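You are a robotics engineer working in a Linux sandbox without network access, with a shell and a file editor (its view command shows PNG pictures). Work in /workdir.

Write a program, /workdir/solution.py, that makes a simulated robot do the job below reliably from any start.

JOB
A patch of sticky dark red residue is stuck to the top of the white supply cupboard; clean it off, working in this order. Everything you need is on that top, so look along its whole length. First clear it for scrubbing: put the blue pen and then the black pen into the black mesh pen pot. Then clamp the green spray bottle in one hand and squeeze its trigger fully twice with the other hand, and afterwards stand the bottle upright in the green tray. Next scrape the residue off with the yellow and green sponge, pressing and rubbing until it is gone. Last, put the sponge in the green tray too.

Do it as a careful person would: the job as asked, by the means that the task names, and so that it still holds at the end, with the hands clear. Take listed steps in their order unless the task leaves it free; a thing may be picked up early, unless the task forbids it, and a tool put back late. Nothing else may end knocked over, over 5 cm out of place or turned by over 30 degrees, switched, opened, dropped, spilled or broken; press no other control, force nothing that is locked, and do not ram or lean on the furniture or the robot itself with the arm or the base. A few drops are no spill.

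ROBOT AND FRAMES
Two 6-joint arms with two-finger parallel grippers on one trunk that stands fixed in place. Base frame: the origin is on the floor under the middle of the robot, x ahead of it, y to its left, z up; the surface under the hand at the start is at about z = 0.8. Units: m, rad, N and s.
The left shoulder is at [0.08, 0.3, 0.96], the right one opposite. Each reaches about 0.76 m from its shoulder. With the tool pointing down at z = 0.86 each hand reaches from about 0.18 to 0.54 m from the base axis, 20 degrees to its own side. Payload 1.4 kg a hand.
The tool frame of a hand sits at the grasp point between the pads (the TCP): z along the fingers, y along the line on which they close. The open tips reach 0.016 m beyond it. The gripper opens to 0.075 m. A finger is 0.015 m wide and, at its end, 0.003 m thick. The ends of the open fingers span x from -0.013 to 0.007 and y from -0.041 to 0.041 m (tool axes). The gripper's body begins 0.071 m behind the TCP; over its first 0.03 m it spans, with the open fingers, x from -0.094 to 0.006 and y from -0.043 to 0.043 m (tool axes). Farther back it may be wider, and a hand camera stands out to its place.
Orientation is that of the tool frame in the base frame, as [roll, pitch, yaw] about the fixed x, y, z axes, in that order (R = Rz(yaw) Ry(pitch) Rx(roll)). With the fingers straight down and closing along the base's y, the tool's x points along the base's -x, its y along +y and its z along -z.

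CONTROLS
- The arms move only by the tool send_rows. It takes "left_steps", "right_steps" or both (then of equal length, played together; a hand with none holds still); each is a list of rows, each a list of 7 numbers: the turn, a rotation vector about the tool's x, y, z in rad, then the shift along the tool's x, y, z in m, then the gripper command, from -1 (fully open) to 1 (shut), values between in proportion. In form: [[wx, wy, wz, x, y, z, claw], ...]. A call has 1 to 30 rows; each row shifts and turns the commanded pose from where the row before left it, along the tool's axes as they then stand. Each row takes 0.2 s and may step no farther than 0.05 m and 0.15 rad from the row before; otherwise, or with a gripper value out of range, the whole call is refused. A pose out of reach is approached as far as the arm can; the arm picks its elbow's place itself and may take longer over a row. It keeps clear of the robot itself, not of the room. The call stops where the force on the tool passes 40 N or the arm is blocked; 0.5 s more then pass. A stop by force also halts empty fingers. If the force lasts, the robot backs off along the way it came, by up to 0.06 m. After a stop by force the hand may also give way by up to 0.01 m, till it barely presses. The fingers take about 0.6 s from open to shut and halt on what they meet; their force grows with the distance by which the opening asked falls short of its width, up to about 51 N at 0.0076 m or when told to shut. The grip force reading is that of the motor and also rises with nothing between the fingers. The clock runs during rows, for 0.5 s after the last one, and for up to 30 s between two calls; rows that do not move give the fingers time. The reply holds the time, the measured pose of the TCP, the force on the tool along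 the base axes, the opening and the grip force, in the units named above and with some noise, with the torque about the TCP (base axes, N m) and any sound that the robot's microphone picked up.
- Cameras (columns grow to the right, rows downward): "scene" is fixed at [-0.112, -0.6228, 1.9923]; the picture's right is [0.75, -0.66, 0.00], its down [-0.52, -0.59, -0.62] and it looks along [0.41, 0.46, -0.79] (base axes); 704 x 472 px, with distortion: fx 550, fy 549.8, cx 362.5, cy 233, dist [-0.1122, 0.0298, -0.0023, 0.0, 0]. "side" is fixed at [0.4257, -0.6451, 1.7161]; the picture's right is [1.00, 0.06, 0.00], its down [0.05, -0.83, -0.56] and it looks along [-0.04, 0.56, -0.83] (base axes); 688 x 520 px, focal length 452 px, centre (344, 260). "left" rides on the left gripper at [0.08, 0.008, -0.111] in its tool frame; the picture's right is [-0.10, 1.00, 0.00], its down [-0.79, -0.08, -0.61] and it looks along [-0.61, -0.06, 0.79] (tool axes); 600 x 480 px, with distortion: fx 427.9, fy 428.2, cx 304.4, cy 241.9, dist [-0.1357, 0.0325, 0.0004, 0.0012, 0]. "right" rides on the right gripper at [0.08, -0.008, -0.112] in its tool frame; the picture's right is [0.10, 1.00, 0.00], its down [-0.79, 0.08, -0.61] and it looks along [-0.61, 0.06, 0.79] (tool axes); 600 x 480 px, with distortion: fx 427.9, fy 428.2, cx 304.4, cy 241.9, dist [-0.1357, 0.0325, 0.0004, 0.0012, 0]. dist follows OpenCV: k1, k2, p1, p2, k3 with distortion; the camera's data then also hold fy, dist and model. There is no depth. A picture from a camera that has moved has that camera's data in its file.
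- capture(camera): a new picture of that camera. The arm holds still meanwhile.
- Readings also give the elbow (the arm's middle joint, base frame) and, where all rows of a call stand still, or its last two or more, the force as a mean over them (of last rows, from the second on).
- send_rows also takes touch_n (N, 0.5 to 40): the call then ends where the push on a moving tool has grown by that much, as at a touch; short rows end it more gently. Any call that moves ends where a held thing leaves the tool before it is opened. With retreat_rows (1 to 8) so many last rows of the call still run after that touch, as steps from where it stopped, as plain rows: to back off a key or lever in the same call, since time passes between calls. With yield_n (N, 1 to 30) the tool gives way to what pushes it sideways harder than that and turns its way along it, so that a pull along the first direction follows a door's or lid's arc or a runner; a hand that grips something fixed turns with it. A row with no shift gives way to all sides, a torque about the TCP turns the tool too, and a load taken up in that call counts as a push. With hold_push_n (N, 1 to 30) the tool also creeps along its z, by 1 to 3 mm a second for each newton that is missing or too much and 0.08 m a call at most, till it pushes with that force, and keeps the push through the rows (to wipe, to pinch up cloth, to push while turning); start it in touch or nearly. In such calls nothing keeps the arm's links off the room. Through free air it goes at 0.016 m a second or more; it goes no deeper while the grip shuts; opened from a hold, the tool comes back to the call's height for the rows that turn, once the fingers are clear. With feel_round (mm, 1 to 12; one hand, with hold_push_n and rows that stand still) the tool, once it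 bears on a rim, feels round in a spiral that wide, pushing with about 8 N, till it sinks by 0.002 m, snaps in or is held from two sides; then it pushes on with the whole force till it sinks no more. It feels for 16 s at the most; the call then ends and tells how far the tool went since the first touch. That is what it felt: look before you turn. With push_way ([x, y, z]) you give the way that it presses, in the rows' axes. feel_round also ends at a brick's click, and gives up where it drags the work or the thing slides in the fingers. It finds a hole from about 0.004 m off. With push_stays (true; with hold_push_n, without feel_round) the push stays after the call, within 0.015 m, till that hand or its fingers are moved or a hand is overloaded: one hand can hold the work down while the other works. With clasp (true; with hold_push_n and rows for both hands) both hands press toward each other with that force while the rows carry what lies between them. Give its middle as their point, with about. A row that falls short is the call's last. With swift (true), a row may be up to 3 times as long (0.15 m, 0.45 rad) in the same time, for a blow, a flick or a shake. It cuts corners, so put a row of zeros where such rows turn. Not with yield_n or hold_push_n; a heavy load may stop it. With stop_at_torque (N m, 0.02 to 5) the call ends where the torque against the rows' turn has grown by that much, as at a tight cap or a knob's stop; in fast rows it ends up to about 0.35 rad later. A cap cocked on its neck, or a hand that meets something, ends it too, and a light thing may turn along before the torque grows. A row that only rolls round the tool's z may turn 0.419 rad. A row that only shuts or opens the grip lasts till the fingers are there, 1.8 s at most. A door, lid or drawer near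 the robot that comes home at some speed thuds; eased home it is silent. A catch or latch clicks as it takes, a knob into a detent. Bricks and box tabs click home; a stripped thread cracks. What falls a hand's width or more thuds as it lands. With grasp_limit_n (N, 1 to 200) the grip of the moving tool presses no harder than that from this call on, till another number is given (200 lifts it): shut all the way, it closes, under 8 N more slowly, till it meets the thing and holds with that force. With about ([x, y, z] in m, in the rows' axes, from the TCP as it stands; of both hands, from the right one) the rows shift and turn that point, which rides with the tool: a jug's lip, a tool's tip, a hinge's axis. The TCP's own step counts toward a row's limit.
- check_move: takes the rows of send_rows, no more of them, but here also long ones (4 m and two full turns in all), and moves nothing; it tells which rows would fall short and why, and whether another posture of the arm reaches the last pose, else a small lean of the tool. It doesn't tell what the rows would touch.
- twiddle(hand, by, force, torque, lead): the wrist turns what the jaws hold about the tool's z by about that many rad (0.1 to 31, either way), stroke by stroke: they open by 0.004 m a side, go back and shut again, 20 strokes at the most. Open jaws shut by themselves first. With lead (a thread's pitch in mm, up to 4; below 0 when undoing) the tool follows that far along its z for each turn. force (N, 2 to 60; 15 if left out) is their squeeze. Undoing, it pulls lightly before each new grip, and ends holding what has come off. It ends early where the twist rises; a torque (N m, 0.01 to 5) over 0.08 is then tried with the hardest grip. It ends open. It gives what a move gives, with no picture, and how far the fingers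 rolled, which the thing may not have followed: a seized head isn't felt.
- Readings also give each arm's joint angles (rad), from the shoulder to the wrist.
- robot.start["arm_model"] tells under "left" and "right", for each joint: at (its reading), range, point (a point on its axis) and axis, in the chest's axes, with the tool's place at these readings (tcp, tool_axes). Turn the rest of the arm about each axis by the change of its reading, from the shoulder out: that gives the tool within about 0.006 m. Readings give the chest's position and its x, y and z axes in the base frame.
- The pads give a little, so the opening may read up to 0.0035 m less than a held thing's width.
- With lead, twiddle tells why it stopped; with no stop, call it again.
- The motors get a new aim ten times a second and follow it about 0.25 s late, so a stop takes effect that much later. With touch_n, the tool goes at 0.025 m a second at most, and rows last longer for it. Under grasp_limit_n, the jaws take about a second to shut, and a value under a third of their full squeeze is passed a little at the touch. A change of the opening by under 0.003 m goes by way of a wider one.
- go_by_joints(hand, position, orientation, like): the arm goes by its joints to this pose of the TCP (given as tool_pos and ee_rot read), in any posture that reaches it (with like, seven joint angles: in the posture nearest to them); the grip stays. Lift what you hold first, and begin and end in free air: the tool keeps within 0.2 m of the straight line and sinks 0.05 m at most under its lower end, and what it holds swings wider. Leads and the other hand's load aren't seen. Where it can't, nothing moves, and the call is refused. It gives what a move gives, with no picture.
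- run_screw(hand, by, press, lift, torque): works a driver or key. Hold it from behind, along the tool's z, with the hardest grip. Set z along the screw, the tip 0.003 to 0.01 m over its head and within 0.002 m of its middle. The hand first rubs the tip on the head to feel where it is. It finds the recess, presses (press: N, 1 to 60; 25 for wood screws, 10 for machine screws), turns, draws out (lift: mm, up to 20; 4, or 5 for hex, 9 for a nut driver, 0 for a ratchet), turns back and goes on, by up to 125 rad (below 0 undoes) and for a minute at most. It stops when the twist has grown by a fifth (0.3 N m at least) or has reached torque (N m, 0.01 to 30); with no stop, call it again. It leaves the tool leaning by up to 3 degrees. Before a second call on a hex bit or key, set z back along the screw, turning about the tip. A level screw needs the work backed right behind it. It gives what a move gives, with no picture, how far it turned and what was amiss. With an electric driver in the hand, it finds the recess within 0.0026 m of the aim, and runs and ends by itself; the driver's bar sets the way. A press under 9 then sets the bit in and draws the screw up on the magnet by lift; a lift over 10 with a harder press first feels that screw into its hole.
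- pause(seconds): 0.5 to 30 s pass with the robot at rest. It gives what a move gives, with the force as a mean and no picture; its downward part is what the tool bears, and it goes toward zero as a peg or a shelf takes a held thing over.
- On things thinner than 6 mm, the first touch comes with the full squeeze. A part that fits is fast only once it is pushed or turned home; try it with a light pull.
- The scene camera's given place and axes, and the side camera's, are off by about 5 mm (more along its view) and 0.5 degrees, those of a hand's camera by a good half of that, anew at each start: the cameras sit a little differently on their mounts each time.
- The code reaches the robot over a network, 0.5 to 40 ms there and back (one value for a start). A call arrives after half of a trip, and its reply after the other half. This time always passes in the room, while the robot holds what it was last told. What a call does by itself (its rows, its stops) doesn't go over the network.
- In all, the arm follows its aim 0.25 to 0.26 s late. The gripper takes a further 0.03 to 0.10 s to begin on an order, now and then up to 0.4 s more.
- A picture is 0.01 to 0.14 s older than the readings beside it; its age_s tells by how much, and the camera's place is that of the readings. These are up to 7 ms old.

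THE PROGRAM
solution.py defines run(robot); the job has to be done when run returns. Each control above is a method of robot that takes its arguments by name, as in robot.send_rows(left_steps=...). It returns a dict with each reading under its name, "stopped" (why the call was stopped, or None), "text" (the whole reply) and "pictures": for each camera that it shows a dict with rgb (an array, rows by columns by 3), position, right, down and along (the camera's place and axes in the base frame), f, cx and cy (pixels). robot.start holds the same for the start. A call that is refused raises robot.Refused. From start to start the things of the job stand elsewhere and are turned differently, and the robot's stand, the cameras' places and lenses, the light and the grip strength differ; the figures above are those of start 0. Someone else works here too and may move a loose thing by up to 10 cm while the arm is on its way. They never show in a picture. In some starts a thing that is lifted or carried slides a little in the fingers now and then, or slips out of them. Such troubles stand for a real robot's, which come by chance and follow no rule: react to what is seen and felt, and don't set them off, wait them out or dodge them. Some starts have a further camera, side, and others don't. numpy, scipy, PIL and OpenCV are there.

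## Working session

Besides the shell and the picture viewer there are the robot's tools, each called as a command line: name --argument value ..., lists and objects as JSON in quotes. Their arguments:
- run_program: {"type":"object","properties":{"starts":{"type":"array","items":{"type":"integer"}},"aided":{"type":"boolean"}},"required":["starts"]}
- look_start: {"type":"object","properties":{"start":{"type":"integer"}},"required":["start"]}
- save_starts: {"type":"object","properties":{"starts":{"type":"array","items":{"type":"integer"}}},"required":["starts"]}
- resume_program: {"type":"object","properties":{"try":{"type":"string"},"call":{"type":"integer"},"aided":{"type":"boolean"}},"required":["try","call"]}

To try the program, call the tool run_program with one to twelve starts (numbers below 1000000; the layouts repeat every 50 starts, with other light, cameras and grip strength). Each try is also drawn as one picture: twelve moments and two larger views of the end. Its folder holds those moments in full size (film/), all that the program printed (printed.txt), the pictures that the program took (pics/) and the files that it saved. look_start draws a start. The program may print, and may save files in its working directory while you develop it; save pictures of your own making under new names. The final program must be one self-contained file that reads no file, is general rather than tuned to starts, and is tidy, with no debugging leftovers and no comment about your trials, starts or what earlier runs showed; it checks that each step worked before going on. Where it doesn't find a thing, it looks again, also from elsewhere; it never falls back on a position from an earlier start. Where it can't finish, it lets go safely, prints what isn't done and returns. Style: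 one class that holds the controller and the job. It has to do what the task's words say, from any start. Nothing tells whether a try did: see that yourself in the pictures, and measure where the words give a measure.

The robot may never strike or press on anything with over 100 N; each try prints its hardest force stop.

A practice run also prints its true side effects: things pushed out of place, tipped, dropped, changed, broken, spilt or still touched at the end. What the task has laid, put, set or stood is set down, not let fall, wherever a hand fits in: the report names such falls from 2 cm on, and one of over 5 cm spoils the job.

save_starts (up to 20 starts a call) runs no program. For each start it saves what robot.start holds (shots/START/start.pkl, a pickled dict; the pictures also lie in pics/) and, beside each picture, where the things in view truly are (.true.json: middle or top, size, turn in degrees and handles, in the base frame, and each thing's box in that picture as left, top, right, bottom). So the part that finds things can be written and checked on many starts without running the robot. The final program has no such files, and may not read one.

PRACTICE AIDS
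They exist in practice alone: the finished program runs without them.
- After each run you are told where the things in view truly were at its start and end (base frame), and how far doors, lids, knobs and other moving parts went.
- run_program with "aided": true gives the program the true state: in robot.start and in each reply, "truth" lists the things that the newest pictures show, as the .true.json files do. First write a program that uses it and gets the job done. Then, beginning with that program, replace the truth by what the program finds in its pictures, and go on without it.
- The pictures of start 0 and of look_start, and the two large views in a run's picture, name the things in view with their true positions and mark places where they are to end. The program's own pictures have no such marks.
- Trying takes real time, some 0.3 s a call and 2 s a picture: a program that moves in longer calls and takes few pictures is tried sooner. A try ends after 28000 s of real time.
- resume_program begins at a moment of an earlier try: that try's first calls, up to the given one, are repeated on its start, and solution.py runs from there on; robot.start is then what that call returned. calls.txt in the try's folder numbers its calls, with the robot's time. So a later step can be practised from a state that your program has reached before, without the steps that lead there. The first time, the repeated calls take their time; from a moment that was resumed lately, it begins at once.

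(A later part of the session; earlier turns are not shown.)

```bash
cd /workdir && export OMP_NUM_THREADS=1 && (for a in "4 -r -s11" "4 -r -s12" "0 -r -m -b -s13"; do echo "== $a"; python3 tools/ksim.py $a -v 2>&1 | grep -B4 -A5 "^setback" | cut -c1-150 | grep -v NOTE; done > /tmp/o1.txt &  for a in "19 -r -m -s14" "23 -r -m -b -s13"; do echo "== $a"; python3 tools/ksim.py $a -v 2>&1 | grep -B4 -A5 "^setback" | cut -c1-150 | grep -v NOTE; done > /tmp/o2.txt; wait); cat /tmp/o1.txt /tmp/o2.txt
```

```text
== 4 -r -s11
14 l 5 reach_for<lift_pen<take_pen [ 0.336 -0.126  0.816] [-1.057  1.046  0.902  1.012 -0.031  0.639]
15 l 3 grip<lift_pen<take_pen [ 0.336 -0.126  0.816] [-1.057  1.046  0.902  1.012 -0.031  0.639]
16 l 5 back_off<lift_pen<take_pen [ 0.335 -0.124  0.861] [-1.057  1.016  0.782  1.163 -0.032  0.638]
setback: no free way for the left arm
17 r 3 grip<recover [ 0.157 -0.55   1.159] [-1.2 -0.5  1.7  1.   0.   0. ]
18 r 25 travel<inspect<survey [ 0.502 -0.069  1.101] [ 0.625  0.529  0.82   1.239  0.174 -1.405]
19 r 25 travel<park<pot_pen [ 0.157 -0.55   1.159] [-1.2 -0.5  1.7  1.   0.   0. ]
== 4 -r -s12
14 l 5 reach_for<lift_pen<take_pen [0.352 0.087 0.816] [-0.846  0.513  1.918  0.72  -0.208  1.577]
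15 l 3 grip<lift_pen<take_pen [0.352 0.087 0.816] [-0.846  0.513  1.918  0.72  -0.208  1.577]
16 l 5 back_off<lift_pen<take_pen [0.351 0.086 0.86 ] [-0.851  0.426  1.846  0.88  -0.208  1.571]
setback: no free way for the left arm
17 r 3 grip<recover [ 0.157 -0.55   1.159] [-1.2 -0.5  1.7  1.   0.   0. ]
18 r 28 travel<inspect<survey [0.516 0.085 1.088] [ 0.851  0.766  0.653  0.995  0.295 -1.784]
19 r 28 travel<park<pot_pen [ 0.157 -0.55   1.159] [-1.2 -0.5  1.7  1.  -0.  -0. ]
setback: no free way for the left arm
20 r 3 grip<recover [ 0.157 -0.55   1.159] [-1.2 -0.5  1.7  1.  -0.  -0. ]
21 l 11 travel<carry_to<pot_pen [0.247 0.088 0.971] [-0.856 -0.106  1.955  1.01   0.171  0.792]
22 l 15 travel<carry_to<pot_pen [0.565 0.277 1.07 ] [-0.217  0.196  1.663  0.216 -0.376  0.657]
== 0 -r -m -b -s13
47 l 24 travel<park<inspect [0.157 0.55  1.159] [ 1.2 -0.5  1.7  1.  -0.  -0. ]
48 r 16 travel<inspect<survey [ 0.238 -0.212  1.009] [-0.393 -0.463  2.403  1.122 -0.92   0.689]
setback: no free way for the right arm
49 l 3 grip<recover [0.157 0.55  1.159] [ 1.2 -0.5  1.7  1.  -0.  -0. ]
50 r 3 grip<recover [ 0.238 -0.212  1.009] [-0.393 -0.463  2.403  1.122 -0.92   0.689]
51 r 16 travel<park<inspect [ 0.157 -0.55   1.159] [-1.2 -0.5  1.7  1.  -0.  -0. ]
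52 l 30 travel<inspect<survey [ 0.381 -0.044  1.1  ] [-1.017  0.486  0.889  1.409 -0.321  1.892]
== 19 -r -m -s14
97 l 3 squeeze [0.408 0.035 1.033] [-0.415  0.108  1.784  0.437  0.798  0.595]
98 l 3 squeeze [0.405 0.03  1.033] [-0.452  0.06   1.853  0.338  0.704  0.483]
99 l 3 squeeze [0.402 0.025 1.033] [-0.495  0.017  1.912  0.258  0.594  0.378]
100 l 3 squeeze [0.401 0.023 1.033] [-0.513  0.003  1.931  0.233  0.549  0.34 ]
setback: no free way for the right arm
101 r 3 grip<recover [ 0.157 -0.55   1.159] [-1.2 -0.5  1.7  1.   0.   0. ]
102 l 3 squeeze [0.4   0.022 1.033] [-0.536 -0.015  1.956  0.201  0.479  0.287]
103 l 3 squeeze [0.4   0.019 1.033] [-0.577 -0.038  1.987  0.16   0.359  0.206]
104 l 3 squeeze [0.399 0.017 1.033] [-0.619 -0.054  2.007  0.133  0.238  0.133]
== 23 -r -m -b -s13
14 l 3 reach_for<lift_pen<take_pen [0.513 0.283 0.845] [-0.009  0.718  1.376  0.796  0.086  0.035]
15 l 5 reach_for<lift_pen<take_pen [0.52  0.28  0.815] [-0.015  0.787  1.379  0.723  0.084  0.03 ]
16 l 3 grip<lift_pen<take_pen [0.52  0.28  0.815] [-0.015  0.787  1.379  0.723  0.084  0.03 ]
17 l 4 back_off<lift_pen<take_pen [0.518 0.281 0.86 ] [-0.013  0.723  1.306  0.861  0.085  0.032]
setback: no free way for the left arm
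18 r 3 grip<recover [ 0.157 -0.55   1.159] [-1.2 -0.5  1.7  1.  -0.  -0. ]
19 r 26 travel<inspect<survey [ 0.647 -0.028  1.035] [ 0.469  0.861  0.689  0.779 -0.12  -1.751]
20 r 26 travel<park<pot_pen [ 0.157 -0.55   1.159] [-1.2 -0.5  1.7  1.  -0.  -0. ]
setback: the pot is out of reach
21 r 3 grip<recover [ 0.157 -0.55   1.159] [-1.2 -0.5  1.7  1.  -0.  -0. ]
22 r 21 travel<inspect<survey [0.542 0.003 1.042] [ 0.339  0.721  0.937  0.773 -0.582  1.2  ]
23 r 21 travel<park<pot_pen [ 0.157 -0.55   1.159] [-1.2 -0.5  1.7  1.  -0.  -0. ]
setback: the pot is out of reach
24 r 3 grip<recover [ 0.157 -0.55   1.159] [-1.2 -0.5  1.7  1.  -0.  -0. ]
25 l 6 travel<carry_to<lay_down [0.456 0.17  0.896] [-0.288  0.366  1.744  0.599  0.024 -0.185]
26 l 5 travel<carry_to<lay_down [0.377 0.155 0.845] [-0.392  0.328  1.985  0.563  0.016 -0.229]
27 l 5 set_down<lay_down<pot_pen [0.377 0.155 0.818] [-0.392  0.383  2.033  0.461  0.016 -0.229]
```

```bash
cd /workdir; ls; wc -l src/*; cat tools/build.sh; cat tools/x_all.py; grep -n "note(" src/*.py | wc -l
```

```text
__pycache__
pics
runs
shots
solution.py
src
start0
tools
view
  426 src/a_head.py
  341 src/b_see.py
  258 src/c_move.py
  609 src/d_job.py
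   46 src/z_dev.py
 1680 total
#!/bin/bash
cd /workdir
if [ "$1" = final ]; then cat src/[a-y]_*.py > solution.py; else cat src/[a-y]_*.py src/z_dev.py $1 > solution.py; fi
python3 -m py_compile solution.py
def _main(c):
    c.work()
    c.glance()
13
```

```bash
cd /workdir; cat src/d_job.py
```

```text
    # ------------------------------------------------------------ finding, taking and leaving things

    def draw(self, count, *ranges):
        """Random numbers from each of these ranges."""
        return [self.rng.uniform(low, high, count) for low, high in ranges]

    def empty(self, hand):
        return hand not in self.holder.values()

    def glance(self, wanted=()):
        """Look with the fixed cameras; the names of the things seen."""
        return set().union(*(self.look(camera, wanted) for camera in self.cameras))

    def survey(self, hand, x, y, size, wanted=()):
        """Look with a hand at the top round a point."""
        points = (x, y, TOP) + size * np.mgrid[-1:1:7j, -0.8:0.8:5j, 0:1].reshape(3, -1).T
        if 'bottle' in wanted:
            points = np.vstack([points, np.linspace((x, y, TOP), (x, y, TOP + 0.23), 25)])
        return self.inspect(hand, points, 0.3 + size, wanted)

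    def tour(self, spots=(), wanted=(), hands=SIDES):
        """Look with the hands at these spots (x, y, size), then all along the top; yields what each look sees."""
        for x, y, size in [*spots, *((0.52, y, 0.18) for y in (0.0, 0.25, -0.35, -0.1, 0.3, 0.1, -0.3, -0.15))]:
            hand = max(filter(self.empty, hands), key=lambda hand: SIDES[hand] * (y + 0.12))
            yield self.survey(hand, x, y, size, wanted)

    def find(self, name, hands=SIDES):
        """Look until a hand's camera has seen a thing, first where it was last seen."""
        spots = [(*self.pose(name)[:2, 3], size) for size in (0.08, 0.14)] if name in self.places else []
        require(any(name in seen for seen in self.tour(spots, [name], hands)), f'the {name} is not to be found')

    def rate_grip(self, hand, poses, name, opening=FULL_OPENING):
        """The cost of grips on a thing together with that of the way in; more for those already tried in vain."""
        bare = hand_spheres(opening)
        cost = sum(self.rate(hand, poses @ shift(0, 0, -back), (name, 'arm', 'top'), bare) for back in (0, 0.07))
        for tried in (pose for by, pose in self.tried if by == hand):
            cost += 0.6 * ramp(np.linalg.norm(between(tried, poses) * (1, 1, 1, 10, 10, 10), axis=-1), 0.6, 0)
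        return cost

    def rate_carrying(self, hand, name, poses, grip):
        """The cost of holding a thing at these poses."""
        balls = np.array(BULK[name.split()[-1]])
        room = (gaps(carry(poses, balls[:, :3]), self.obstacles([name])) - balls[:, 3]).min(-1)
        return (self.rate(hand, poses @ grip, (name, 'arm', 'top'), hand_spheres(0.045))
                + np.where(room > 0.003, 2 * ramp(room, 0.025, 0), np.inf))

    def reach_for(self, hand, name, grip, opening=FULL_OPENING):
        """Bring the open fingers round a thing, looking on the way to see that it is still there."""
        planned = self.pose(name)

        def check():
            seen = name in self.look(hand, [name]) or name in self.glance()
            require(seen or self.failures > 1, f'the {name} is not seen at its place')
            require(not moved(planned, self.pose(name)), f'the {name} has moved')

        if self.view.camera != hand and name not in self.holder:
            self.find(name, [hand])
        self.tried.append((hand, planned @ grip))
        self.park(OTHER[hand])
        self.opening[hand] = opening
        self.travel(hand, self.aim(hand, planned @ grip @ shift(0, 0, -0.07)))
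        check()
        self.glide(hand, self.pose(name) @ grip @ shift(0, 0, -0.036))
        check()
        self.glide(hand, self.pose(name) @ grip @ shift(0, 0, -0.031), 0.3)
        self.settle(hand)
        self.glide(hand, self.pose(name) @ grip, 0.3)
        check()

    def clasp(self, hand, name, widths):
        """Count a thing as held if the fingers have stopped at its width."""
        require(widths[0] < self.reply[hand + '_opening'] < widths[1], f'the fingers missed the {name}')
        grip = np.linalg.inv(self.tool(hand)) @ self.pose(name)
        grip = turn(2, np.arctan(-grip[1, 0] / grip[0, 0])) @ grip
        grip[1, 3] *= name == 'bottle'
        self.holder[name] = hand
        self.assume(name, grip, GRIPPED)
        self.check_grips()

    def bring(self, name, pose, pace=0.4):
        """Move a held thing straight to a pose."""
        self.glide(self.holder[name], pose @ np.linalg.inv(self.in_hand(name)), pace)

    def carry_to(self, name, pose):
        """Move a held thing to a pose round all obstacles."""
        hand = self.holder[name]
        self.travel(hand, self.aim(hand, pose @ np.linalg.inv(self.in_hand(name))), 0.8)

    def set_down(self, name, pose, opening=FULL_OPENING):
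        """Lower a held thing onto a spot until it no longer follows the hand down, let go and draw back."""
        hand = self.holder[name]
        self.bring(name, shift(0, 0, 0.003) @ pose, 0.25)
        self.load[hand], self.trim[hand] = NO_LOAD, np.zeros(6)
        for depth in np.arange(0.004, 0.035, 0.005):
            self.bring(name, shift(0, 0, -depth) @ pose, 0.25)
            if self.pose(name)[2, 3] > pose[2, 3] - depth + 0.005:
                break
        self.follow(hand, self.joints(hand)[None])
        self.forget_grip(name, self.at_rest(name), NUDGED)
        self.grip(hand, opening)
        self.back_off(hand, 0.07, 0.02)

    def lay_down(self, name, across=(-0.35, 0.22)):
        """Set a held thing down on the nearest free spot in this range of y."""
        hand, rest = self.holder[name], self.at_rest(name)
        x, y, yaw = self.draw(2000, EASY, across, (-np.pi, np.pi))
        poses = shift(x, y, rest[2, 3]) @ turn(2, yaw)
        cost = self.rate_carrying(hand, name, poses, np.linalg.inv(self.in_hand(name)))
        cost += 3 * np.hypot(x - rest[0, 3], y - rest[1, 3])
        require(np.isfinite(cost.min()), f'no room to set the {name} down')
        self.park(OTHER[hand])
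        self.carry_to(name, shift(0, 0, 0.03) @ poses[cost.argmin()])
        self.set_down(name, poses[cost.argmin()], PEN_OPENING if 'pen' in name else FULL_OPENING)

    def back_off(self, hand, back, up):
        """Draw the hand back along its fingers and upward, as far as the arm allows."""
        tool = self.frames(hand, self.target[hand])[-1]
        for far, high in ((1, 1), (1, 0.5), (0.6, 1), (1, 0), (0.6, 0.5), (0.3, 0.3)):
            pose = shift(0, 0, up * high) @ tool @ shift(0, 0, -back * far)
            if slack(self.straight(hand, pose))[5:].min() > 0.02:
                return self.glide(hand, pose)

    # ------------------------------------------------------------ the pens

    def pen_spots(self, count, others):
        """Poses of a pen that stands in the pot, x pointing down and z toward the robot, with their costs."""
        pot = self.pose('pot')[:3, 3]
        swing, lean, sway, aside = self.draw(count, (-0.9, 0.9), (-0.1, 0.42), (-0.12, 0.12), (-0.023, 0.023))
        poses = (shift(*pot) @ turn(2, np.arctan2(pot[1] - 0.3, pot[0] - 0.06) + swing) @ shift(0, aside, 0.055)
                 @ turn(0, sway) @ turn(1, np.pi / 2 + lean) @ turn(0, np.pi) @ shift(-0.027, 0, 0))
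        line = carry(poses, np.linspace((-0.02, 0, 0), (0.072, 0, 0), 12))
        room = 0.032 - np.linalg.norm(line[..., :2] - pot[:2], axis=-1).max(1)
        for name in others:
            room = np.minimum(room, gaps(line, [block(self.pose(name), rod(-0.07, 0.07, 0.001))]).min(1) - 0.009)
        return poses, 2 * np.abs(lean - 0.15) + 2 * np.abs(sway) + 0.3 * np.abs(swing) + 200 * np.maximum(0.02 - room, 0)

    def pen_grips(self, hand, name, along, tilt):
        """Grips this far from a lying pen's middle: in its own frame, in that of the gripped end, and their costs."""
        end, tilt, roll, along = self.draw(3000, (-1, 1), tilt, (-0.15, 0.15), along)
        held = (shift(-along, 0, self.fingertips - 0.005) @ turn(0, np.pi + roll) @ turn(1, tilt)
                @ shift(0, 0, -0.016))
        grips = turn(2, np.pi * (end < 0)) @ held
        cost = self.rate_grip(hand, self.pose(name) @ grips, name, PEN_OPENING)
        return grips, held, cost + 4 * np.abs(roll) + np.abs(tilt - 0.15)

    def potting_grip(self, name):
        """The left hand's best grip near one end of a pen from which it can be stood in the pot, and its cost."""
        grips, held, cost = self.pen_grips('left', name, (0.038, 0.044), (-0.35, 0.5))
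        spots, spot_costs = self.pen_spots(300, ())
        options = [(cost[k] + np.min(spot_costs + self.rate('left', spots @ held[k], (*THINGS, 'tuft', 'arm'))), k)
                   for k in np.argsort(cost)[:200:5]]
        least, k = min(options)
        note('pen grip', least)
        return grips[k], least

    def shifting_grip(self, name):
        """The hand and grip by which to move a pen, a pose at which it is easier to take, and the cost."""
        easy = shift(-0.04, 0, -0.005) @ turn(0, np.pi) @ shift(0, 0, -0.016)
        x, y, yaw = self.draw(400, EASY, (0, 0.22), (-np.pi, np.pi))
        poses = shift(x, y, TOP + 0.005) @ turn(2, yaw)
        after = np.minimum(*(self.rate_grip('left', poses @ turn(2, end) @ easy, name, 0.05) for end in (0, np.pi)))
        options = []
        for hand in SIDES:
            grips, _, cost = self.pen_grips(hand, name, (-0.045, 0.045), (-0.9, 0.5))
            for k in np.argsort(cost)[:120:12]:
                total = cost[k] + np.minimum(after, 4) + self.rate_carrying(hand, name, poses, grips[k])
                options.append((hand, grips[k], poses[total.argmin()], total.min()))
        return min(options, key=lambda option: option[3])

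    def pen_ends(self, name):
        """The turn from a held pen's own frame to one with x toward its longer end and z toward the palm."""
        pen = self.in_hand(name)
        axis = pen[:3, 0] * np.sign(pen[:3, 0] @ pen[:3, 3])
        side = np.cross(axis, (0, 0, 1))
        side /= np.linalg.norm(side)
        change = np.eye(4)
        change[:3, :3] = np.array([axis, side, np.cross(axis, side)]) @ pen[:3, :3]
        return change

    def lift_pen(self, hand, name, grip):
        self.reach_for(hand, name, grip, PEN_OPENING)
        width = self.grip(hand, 0, grasp_limit_n=25)
        if not 0.005 < width < 0.014:  # the tips have either caught on the top or passed over the pen
            self.fingertips += 0.003 if width > 0.005 else -0.0015
        self.clasp(hand, name, (0.005, 0.014))
        self.back_off(hand, 0.01, 0.035)
        self.look(hand)

    def take_pen(self, name):
        """Get a pen into the left hand by one end, if need be by laying it somewhere else first."""
        for _ in range(3):
            self.find(name)
            grip, cost = self.potting_grip(name)
            hand, other_grip, pose, other_cost = self.shifting_grip(name) if cost > 3 else (None, None, None, cost)
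            require(np.isfinite(min(cost, other_cost)), f'no grip on the {name}')
            if cost < other_cost + 1:
                return self.lift_pen('left', name, grip)
            note('shift pen', hand, pose[:2, 3], other_cost)
            self.lift_pen(hand, name, other_grip)
            self.carry_to(name, shift(0, 0, 0.03) @ pose)
            self.set_down(name, pose, PEN_OPENING)
        raise RuntimeError(f'no grip on the {name}')

    def check_pen(self, name):
        """See from the side how a pen hangs over the pot, since its own hand's camera hardly shows it turning."""
        before = self.in_hand(name)
        self.assume(name, before, SLIPPED)
        points = np.vstack([carry(self.pose(name), rod(-0.07, 0.07, 0)), carry(self.pose('pot'), TUFT[0][1][::3])])
        seen = any(name in self.inspect('right', points, 0.32, slant=(0.9, 1.4)) for _ in range(3))
        self.park('right')
        note('check pen', seen, between(before, self.in_hand(name)))
        require(seen or self.failures > 1, f'the {name} is not seen in the fingers')
        require(np.linalg.norm(between(before, self.in_hand(name))[:3]) < 0.1, f'the {name} has turned in the fingers')

    def pot_pen(self, name):
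        """Stand a pen in the pot and let go of it."""
        hand = 'left'
        if name in self.holder and self.failures > 2 or self.holder.get(name) == 'right':
            self.lay_down(name)
        if name in self.holder:
            self.find('pot')
            for pen in self.potted:
                self.search_pot(self.view, pen)
            self.park(OTHER[hand])
        else:
            self.take_pen(name)
        spots, cost = self.pen_spots(3000, self.potted)
        grip = self.pen_ends(name) @ np.linalg.inv(self.in_hand(name))
        cost += self.rate(hand, spots @ grip, ['tuft'], hand_spheres(0.025))
        cost += self.rate(hand, spots @ shift(-0.135, 0, 0) @ grip, ['tuft'])
        require(np.isfinite(cost.min()), 'the pot is out of reach')
        note(name, 'spot', cost.min())
        pot, spot = self.pose('pot'), spots[cost.argmin()]

        def over_pot(height):
            return shift(*(self.pose('pot') - pot)[:3, 3]) @ spot @ shift(-height, 0, 0) @ self.pen_ends(name)

        self.carry_to(name, over_pot(0.135))
        self.check_pen(name)
        self.glance(['pot'])
        require(np.linalg.norm((self.pose('pot') - pot)[:3, 3]) < 0.02, 'the pot has moved')
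        self.bring(name, over_pot(0.1))
        self.settle(hand)
        above = over_pot(0.135)
        self.bring(name, over_pot(0), 0.3)
        if not (('pot' in self.look(hand) or 'pot' in self.glance()) and self.in_pot(name, 0.036)):
            self.bring(name, above)
            raise RuntimeError('the pot is not round the pen')
        self.forget_grip(name, self.pose(name), LEANING)
        self.potted.append(name)
        self.grip(hand, 0.025)
        self.back_off(hand, 0.05, 0.05)

    def stow_pen(self, name):
        """Get a pen into the pot and see that it is there; if it lies on the top instead, it is fetched again."""
        if name not in self.potted:
            self.pot_pen(name)
        points = self.pose('pot')[:3, 3] + 0.04 * np.mgrid[-1:2, -1:2, 0:4].reshape(3, -1).T
        for _ in range(3):
            self.inspect('left', points, 0.28)
            if all(self.search_pot(self.view, pen) for pen in self.potted):
                return
        note('pen not seen in pot')
        if any(self.search(self.view, name) for _ in self.tour()):
            self.potted.remove(name)
            raise RuntimeError(f'the {name} missed the pot')

    # ------------------------------------------------------------ the bottle

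    def head_grips(self, pitch, from_front=False):
        """Grips on the spray head from behind or from the nozzle's side, the fingers pitched downward."""
        return shift(0, 0, 0.207) @ turn(2, np.pi * from_front) @ turn(1, np.pi / 2 + pitch) @ shift(0, 0, -0.002)

    def trigger_grips(self, hand, pitch):
        """Grips from the side with one finger before the trigger and one behind the neck."""
        return (shift(0.015, 0, 0.162) @ turn(2, -SIDES[hand] * np.pi / 2) @ turn(1, np.pi / 2 + pitch)
< truncated lines 278-312 >
...gmin()], cost.min()

    def bottle_grip(self):
        """The cheapest hand and grip from behind with which the rest can be done with the bottle, and the cost."""
        options = []
        for hand in SIDES:
            for pitch in (0.2, 0.35, 0.5):
                grip = self.head_grips(pitch)
                cost = self.rate_grip(hand, (self.pose('bottle') @ grip)[None], 'bottle')[0] + abs(pitch - 0.5)
                cost += self.rate_carrying(hand, 'bottle', self.raised_bottle()[None], grip)[0]
                if np.isfinite(cost):
                    cost += self.bottle_place(hand, grip)[1]
                    cost += self.squeezing_place(hand, grip)[2] if self.squeezes < 2 else 0
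                options.append((hand, grip, cost))
        note('bottle grips', np.array([o[2] for o in options]))
        return min(options, key=lambda option: option[2])

    def turn_bottle(self):
        """Take the bottle as it can be reached, and stand it down with its nozzle more away from the robot."""
        start, options = self.raised_bottle(), []
        for hand in SIDES:
            for grip in (self.head_grips(pitch, front) for pitch in (0.3, 0.55, 0.8) for front in (False, True)):
                cost = self.rate_grip(hand, (self.pose('bottle') @ grip)[None], 'bottle')[0]
                if np.isfinite(cost):
                    x, y, yaw = self.draw(600, EASY, (-0.08, 0.08), (-np.pi, np.pi))
                    poses = shift(x, y, start[2, 3]) @ turn(2, yaw)
                    cost += (self.rate_carrying(hand, 'bottle', shift(0, 0, TOP + 0.01 - start[2, 3]) @ poses, grip)
                             + self.rate_grip(hand, shift(0, 0, TOP - start[2, 3]) @ poses @ grip, 'bottle')
                             + 3 * np.abs(yaw + 0.7).clip(0.3).clip(None, np.abs(yaw - 0.7).clip(0.3) + 0.1))
                    k, least = self.best_way(hand, grip, start, poses, cost)
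                    options.append((hand, grip, poses[k], least))
        hand, grip, pose, cost = min(options, key=lambda option: option[3], default=(None, None, None, np.inf))
        require(np.isfinite(cost), 'no grip on the bottle')
        note('turn bottle', hand, heading(start), heading(pose), cost)
        self.lift_bottle(hand, grip)
        self.bring('bottle', pose)
        self.stand_bottle(resting(pose, TOP))

    def lift_bottle(self, hand, grip):
        self.reach_for(hand, 'bottle', grip)
        raised = self.raised_bottle()
        self.grip(hand, 0, grasp_limit_n=200)
        self.clasp(hand, 'bottle', (0.02, 0.03))
        self.bear('bottle')
        self.bring('bottle', raised, 0.3)
        self.look(hand)

    def take_bottle(self):
        """Get the bottle into one hand with its nozzle pointing away; that hand and its grip."""
        for _ in range(3):
            if 'bottle' in self.holder:
                return self.holder['bottle'], np.linalg.inv(self.in_hand('bottle'))
            self.find('bottle')
            hand, grip, cost = self.bottle_grip()
            if cost < 4 + 3 * self.failures:
                self.lift_bottle(hand, grip)
            else:
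                self.turn_bottle()
        raise RuntimeError('no grip on the bottle')

    def stand_bottle(self, pose):
        hand, tray = self.holder['bottle'], self.pose('tray')
        self.bring('bottle', shift(0, 0, 0.015) @ pose, 0.3)
        self.look(hand)
        self.glance()
        require(not moved(tray, self.pose('tray')), 'the tray has moved')
        self.set_down('bottle', pose)

    def squeeze(self):
        """Hold the bottle in one hand and pinch its trigger with the other until it has gone all the way twice."""
        if self.squeezes == 2:
            return
        hand, grip = self.take_bottle()
        other = OTHER[hand]
        pose, pinch, cost = self.squeezing_place(hand, grip)
        require(np.isfinite(cost), 'no room to squeeze the trigger')
        self.bring('bottle', pose)
        self.settle(hand, 0.005)
        self.look(hand)
        self.reach_for(other, 'bottle', pinch)
        while self.squeezes < 2:
            width = self.grip(other, 0, grasp_limit_n=200)
            full = 'click' in self.reply['text'] or 0.047 < width < 0.0545
            note('squeeze', width, 'click' in self.reply['text'])
            self.squeezes += full
            self.grip(other, FULL_OPENING)
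            require(full, 'the trigger was not squeezed fully')
        self.back_off(other, 0.07, 0)
        self.park(other)

    def check_tray(self):
        if 'tray' not in self.glance(['tray']):
            self.find('tray')

    def stow_bottle(self):
        hand, grip = self.take_bottle()
        self.look(hand)
        self.check_tray()
        self.park(OTHER[hand])
        spot, cost = self.bottle_place(hand, grip)
        require(np.isfinite(cost), 'the tray is out of reach')
        note('bottle spot', spot[:3, 3], cost)
        tray = self.pose('tray')
        self.bring('bottle', resting(self.pose('bottle'), TOP + 0.075))
        self.bring('bottle', shift(0, 0, 0.072) @ spot)
        self.glance()
        require(not moved(tray, self.pose('tray')), 'the tray has moved')
        self.stand_bottle(spot)
        self.find('bottle')
        require(self.in_tray('bottle'), 'the bottle is not in the tray')

    # ------------------------------------------------------------ the sponge

    def take_sponge(self, *hands):
        """Get the sponge into the first of these hands that can reach it, unless it is held already."""
        if 'sponge' in self.holder:
            return
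        self.find('sponge')
        flipped, tilt = self.draw(300, (-1, 1), (0.1, 0.6))
        grips = (turn(2, np.pi * (flipped < 0)) @ shift(0, 0, 0.009) @ turn(0, np.pi) @ turn(1, -tilt)
                 @ shift(0.003, 0, -0.016))
        costs = {hand: self.rate_grip(hand, self.pose('sponge') @ grips, 'sponge') + 4 * np.abs(tilt - 0.5)
                 for hand in hands}
        hand = next((hand for hand in hands if np.isfinite(costs[hand].min())), None)
        require(hand, 'no grip on the sponge')
        self.reach_for(hand, 'sponge', grips[costs[hand].argmin()])
        self.grip(hand, 0, grasp_limit_n=11)
        self.clasp(hand, 'sponge', (0.02, 0.066))
        self.back_off(hand, 0, 0.04)

    def sponge_poses(self, x, y, z, yaw, tilt=0):
        """Poses of the held sponge with the hand's camera toward the robot when the yaw is zero."""
        return shift(x, y, z) @ turn(2, yaw) @ turn(1, -tilt) @ turn(2, np.pi * (self.in_hand('sponge')[0, 0] > 0))

    def find_residue(self):
        grid = np.mgrid[AREA[0, 0]:self.wall():0.002, AREA[0, 1]:AREA[1, 1]:0.002].T
        fixed = (self.look(camera) for camera in self.cameras)
        for _ in chain(fixed, self.tour()):
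            redness = self.redness(grid, 0.002)
            count, labels, stats, _ = cv2.connectedComponentsWithStats((redness > 0.4).astype(np.uint8))
            if count > 1 and stats[1:, 4].max() > 100:
                return grid[labels == 1 + stats[1:, 4].argmax()].mean(0)
        raise RuntimeError('the residue is not to be found')

    def marks(self, hand):
        """The points round the residue's place at which this hand's camera still sees red."""
        grid = self.residue + np.mgrid[-0.085:0.085:0.001, -0.15:0.15:0.001].T
        wanted = np.linalg.norm((grid - self.residue) / (0.07, 0.09), axis=-1) < 1
        unseen, red = wanted.copy(), np.zeros(wanted.shape, bool)
        for _ in range(4):
            points = grid[unseen][::unseen.sum() // 40 + 1]
            self.inspect(hand, np.c_[points, np.full(len(points), TOP)], 0.3)
            redness = self.redness(grid, 0.001)
            shown = ~np.isnan(redness)
            if shown.any():
                red |= redness > max(0.033, 9 * np.median(np.abs(redness[shown] - np.median(redness[shown]))))
            unseen &= ~shown
            note('marks', red.sum(), float(np.nanmax(redness)) if shown.any() else 0, unseen.sum() / wanted.sum())
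            if unseen.sum() < 0.03 * wanted.sum():
                break
        self.park(hand)
        require(unseen.sum() < 0.25 * wanted.sum(), 'the scrubbed place cannot be seen')
        return grid[red]

    def rub(self, hand, centre, strokes):
        """Press the sponge on the top round a point and rub it from side to side by these amounts."""
        grip, reach = np.linalg.inv(self.in_hand('sponge')), max(strokes)
        x, y, yaw = self.draw(800, (-0.03, 0.01), (-0.01, 0.01), (-0.5, 0.5))
        poses = self.sponge_poses(centre[0] + x, centre[1] + y, TOP, yaw)
        cost = 40 * np.hypot(x, y) + 0.5 * np.abs(yaw)
        cost += sum(self.rate_carrying(hand, 'sponge', poses @ shift(0, side * reach, 0), grip) for side in (-1, 1))
        require(np.isfinite(cost.min()), 'the residue is out of reach')
        pose, point, drag = poses[cost.argmin()], self.in_hand('sponge')[:3, 3], 0.8 * PRESS
        self.carry_to('sponge', shift(0, 0, 0.03) @ pose)
        self.bring('sponge', pose, 0.3)
        self.load[hand] = (0, 0, -PRESS), point
        self.bring('sponge', pose)
        for number, stroke in enumerate(strokes):
            side = (-1) ** number
            goal, way = pose @ shift(0, side * stroke, 0), side * pose[:3, 1]
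            self.load[hand] = drag * way - (0, 0, PRESS), point
            self.bring('sponge', goal, 0.5)
            behind = way @ (goal - self.pose('sponge'))[:3, 3]
            drag = np.clip(drag + 100 * behind, 0, 2 * PRESS)
        self.load[hand] = NO_LOAD
        self.bring('sponge', resting(self.pose('sponge'), TOP))
        self.back_off(hand, 0, 0.035)

    def scrub(self):
        hand = 'right'
        if self.residue is None:
            self.residue = self.find_residue()
        self.take_sponge(hand)
        centre = self.residue
        for rounds in range(8):
            self.rub(hand, centre, [0.008] * 8 + [0.02] * 6 + [0.035] * 6)
            self.carry_to('sponge', self.sponge_poses(self.residue[0] - 0.02, self.residue[1] - 0.19, TOP + 0.04, 0))
            marks = self.marks(OTHER[hand])
            if len(marks) < (4 if rounds + 3 * self.failures < 6 else 60):  # in the end a drop or two may stay
                return
            some = marks[::len(marks) // 200 + 1]
            near = np.linalg.norm((some[:, None] - some) / (0.035, 0.025), axis=-1) < 1
            centre = some[near[near.sum(1).argmax()]].mean(0)
        raise RuntimeError('some residue stays')

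    def sponge_place(self):
        """Where in the tray the held sponge should be put, or None if its hand cannot get there."""
        hand, grip = self.holder['sponge'], np.linalg.inv(self.in_hand('sponge'))
        x, y, yaw, tilt = self.draw(4000, (-0.06, 0.06), (-0.09, 0.09), (-0.8, 1.2), (0, 0.5))
        x, y, _ = carry(self.pose('tray'), np.c_[x, y, 0 * x]).T
        z = TOP + 0.003 + 0.04 * np.sin(tilt) + 0.004 * min(self.failures, 3)
        poses = self.sponge_poses(x, y, z, -SIDES[hand] * yaw, tilt)
        cost = 3 * tilt + self.rate_grip(hand, poses @ grip, 'sponge')
        cost += sum(self.rate_carrying(hand, 'sponge', shift(0, 0, up) @ poses, grip) for up in (0, 0.07))
        note('sponge spot', hand, poses[cost.argmin()][:3, 3], tilt[cost.argmin()], cost.min())
        return poses[cost.argmin()] if np.isfinite(cost.min()) else None

    def stow_sponge(self):
        self.take_sponge('right', 'left')
        self.check_tray()
        spot = self.sponge_place()
        if spot is None and self.holder['sponge'] == 'right':
            self.lay_down('sponge', (0.02, 0.12))
            self.take_sponge('left')
            spot = self.sponge_place()
        require(spot is not None, 'no room for the sponge in the tray')
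        tray = self.pose('tray')
        self.park(OTHER[self.holder['sponge']])
        self.carry_to('sponge', shift(0, 0, 0.07) @ spot)
        self.glance()
        require(not moved(tray, self.pose('tray')), 'the tray has moved')
        self.set_down('sponge', spot)
        self.find('sponge')
        require(self.in_tray('sponge'), 'the sponge is not in the tray')

    # ------------------------------------------------------------ the job

    def get_ready(self):
        """Raise the hands out of the cameras' way and find the things that stand up from the top."""
        for hand in SIDES:
            if self.tool(hand)[2, 3] < TOP + 0.15:
                self.back_off(hand, 0, 0.09)
                self.follow(hand, np.linspace(self.target[hand], [self.target[hand][0], 0, 1.5, 1.2, 0, 0], 30))
            self.park(hand)
        self.glance()
        for name in ('bottle', 'tray', 'pot'):
            if name not in self.places:
                self.find(name)
        for hand in ('right', 'left'):
            self.survey(hand, 0.5, 0.2 * SIDES[hand] - 0.05, 0.18)
        self.back = self.wall()

    def recover(self):
        """After a setback, take the hands and what they hold out of contact."""
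        self.reply = self.robot.pause(seconds=0.5)
        self.target = {hand: self.joints(hand) for hand in SIDES}
        self.check_grips()
        for hand in filter(self.empty, SIDES):
            self.grip(hand, max(self.opening[hand], min(self.reply[hand + '_opening'] + 0.03, FULL_OPENING)))
            if self.gauge(hand)(self.joints(hand)) < 0.02:
                self.back_off(hand, 0.07, 0.01)
        for name, hand in list(self.holder.items()):
            self.bear(name)
            for _ in range(3):
                if self.gauge(hand)(self.joints(hand)) < 0.012:
                    self.back_off(hand, 0, 0.04)

    def attempt(self, *steps):
        """Do these steps; whether that went without a setback."""
        try:
            for step in steps:
                step()
        except (RuntimeError, self.robot.Refused) as trouble:
            print('setback:', trouble)
            note('SETBACK', trouble)
            return False
        return True

    def work(self):
        steps = [('finding the things', self.get_ready),
                 ('the blue pen into the pot', lambda: self.stow_pen('blue pen')),
                 ('the black pen into the pot', lambda: self.stow_pen('black pen')),
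                 ('two squeezes of the trigger', self.squeeze),
                 ('the bottle into the tray', self.stow_bottle),
                 ('scrubbing off the residue', self.scrub),
                 ('the sponge into the tray', self.stow_sponge)]
        while steps and self.failures < TRIES:
            if self.attempt(steps[0][1]):
                steps, self.failures, self.tried = steps[1:], 0, []
            else:
                self.failures += 1
                if not self.attempt(self.recover):
                    self.attempt(self.recover)
        for name in list(self.holder):
            self.attempt(lambda: self.lay_down(name))
        for hand in SIDES:
            self.attempt(lambda: self.park(hand))
        print('not done: ' + '; '.join(title for title, _ in steps) if steps else 'all done')
```

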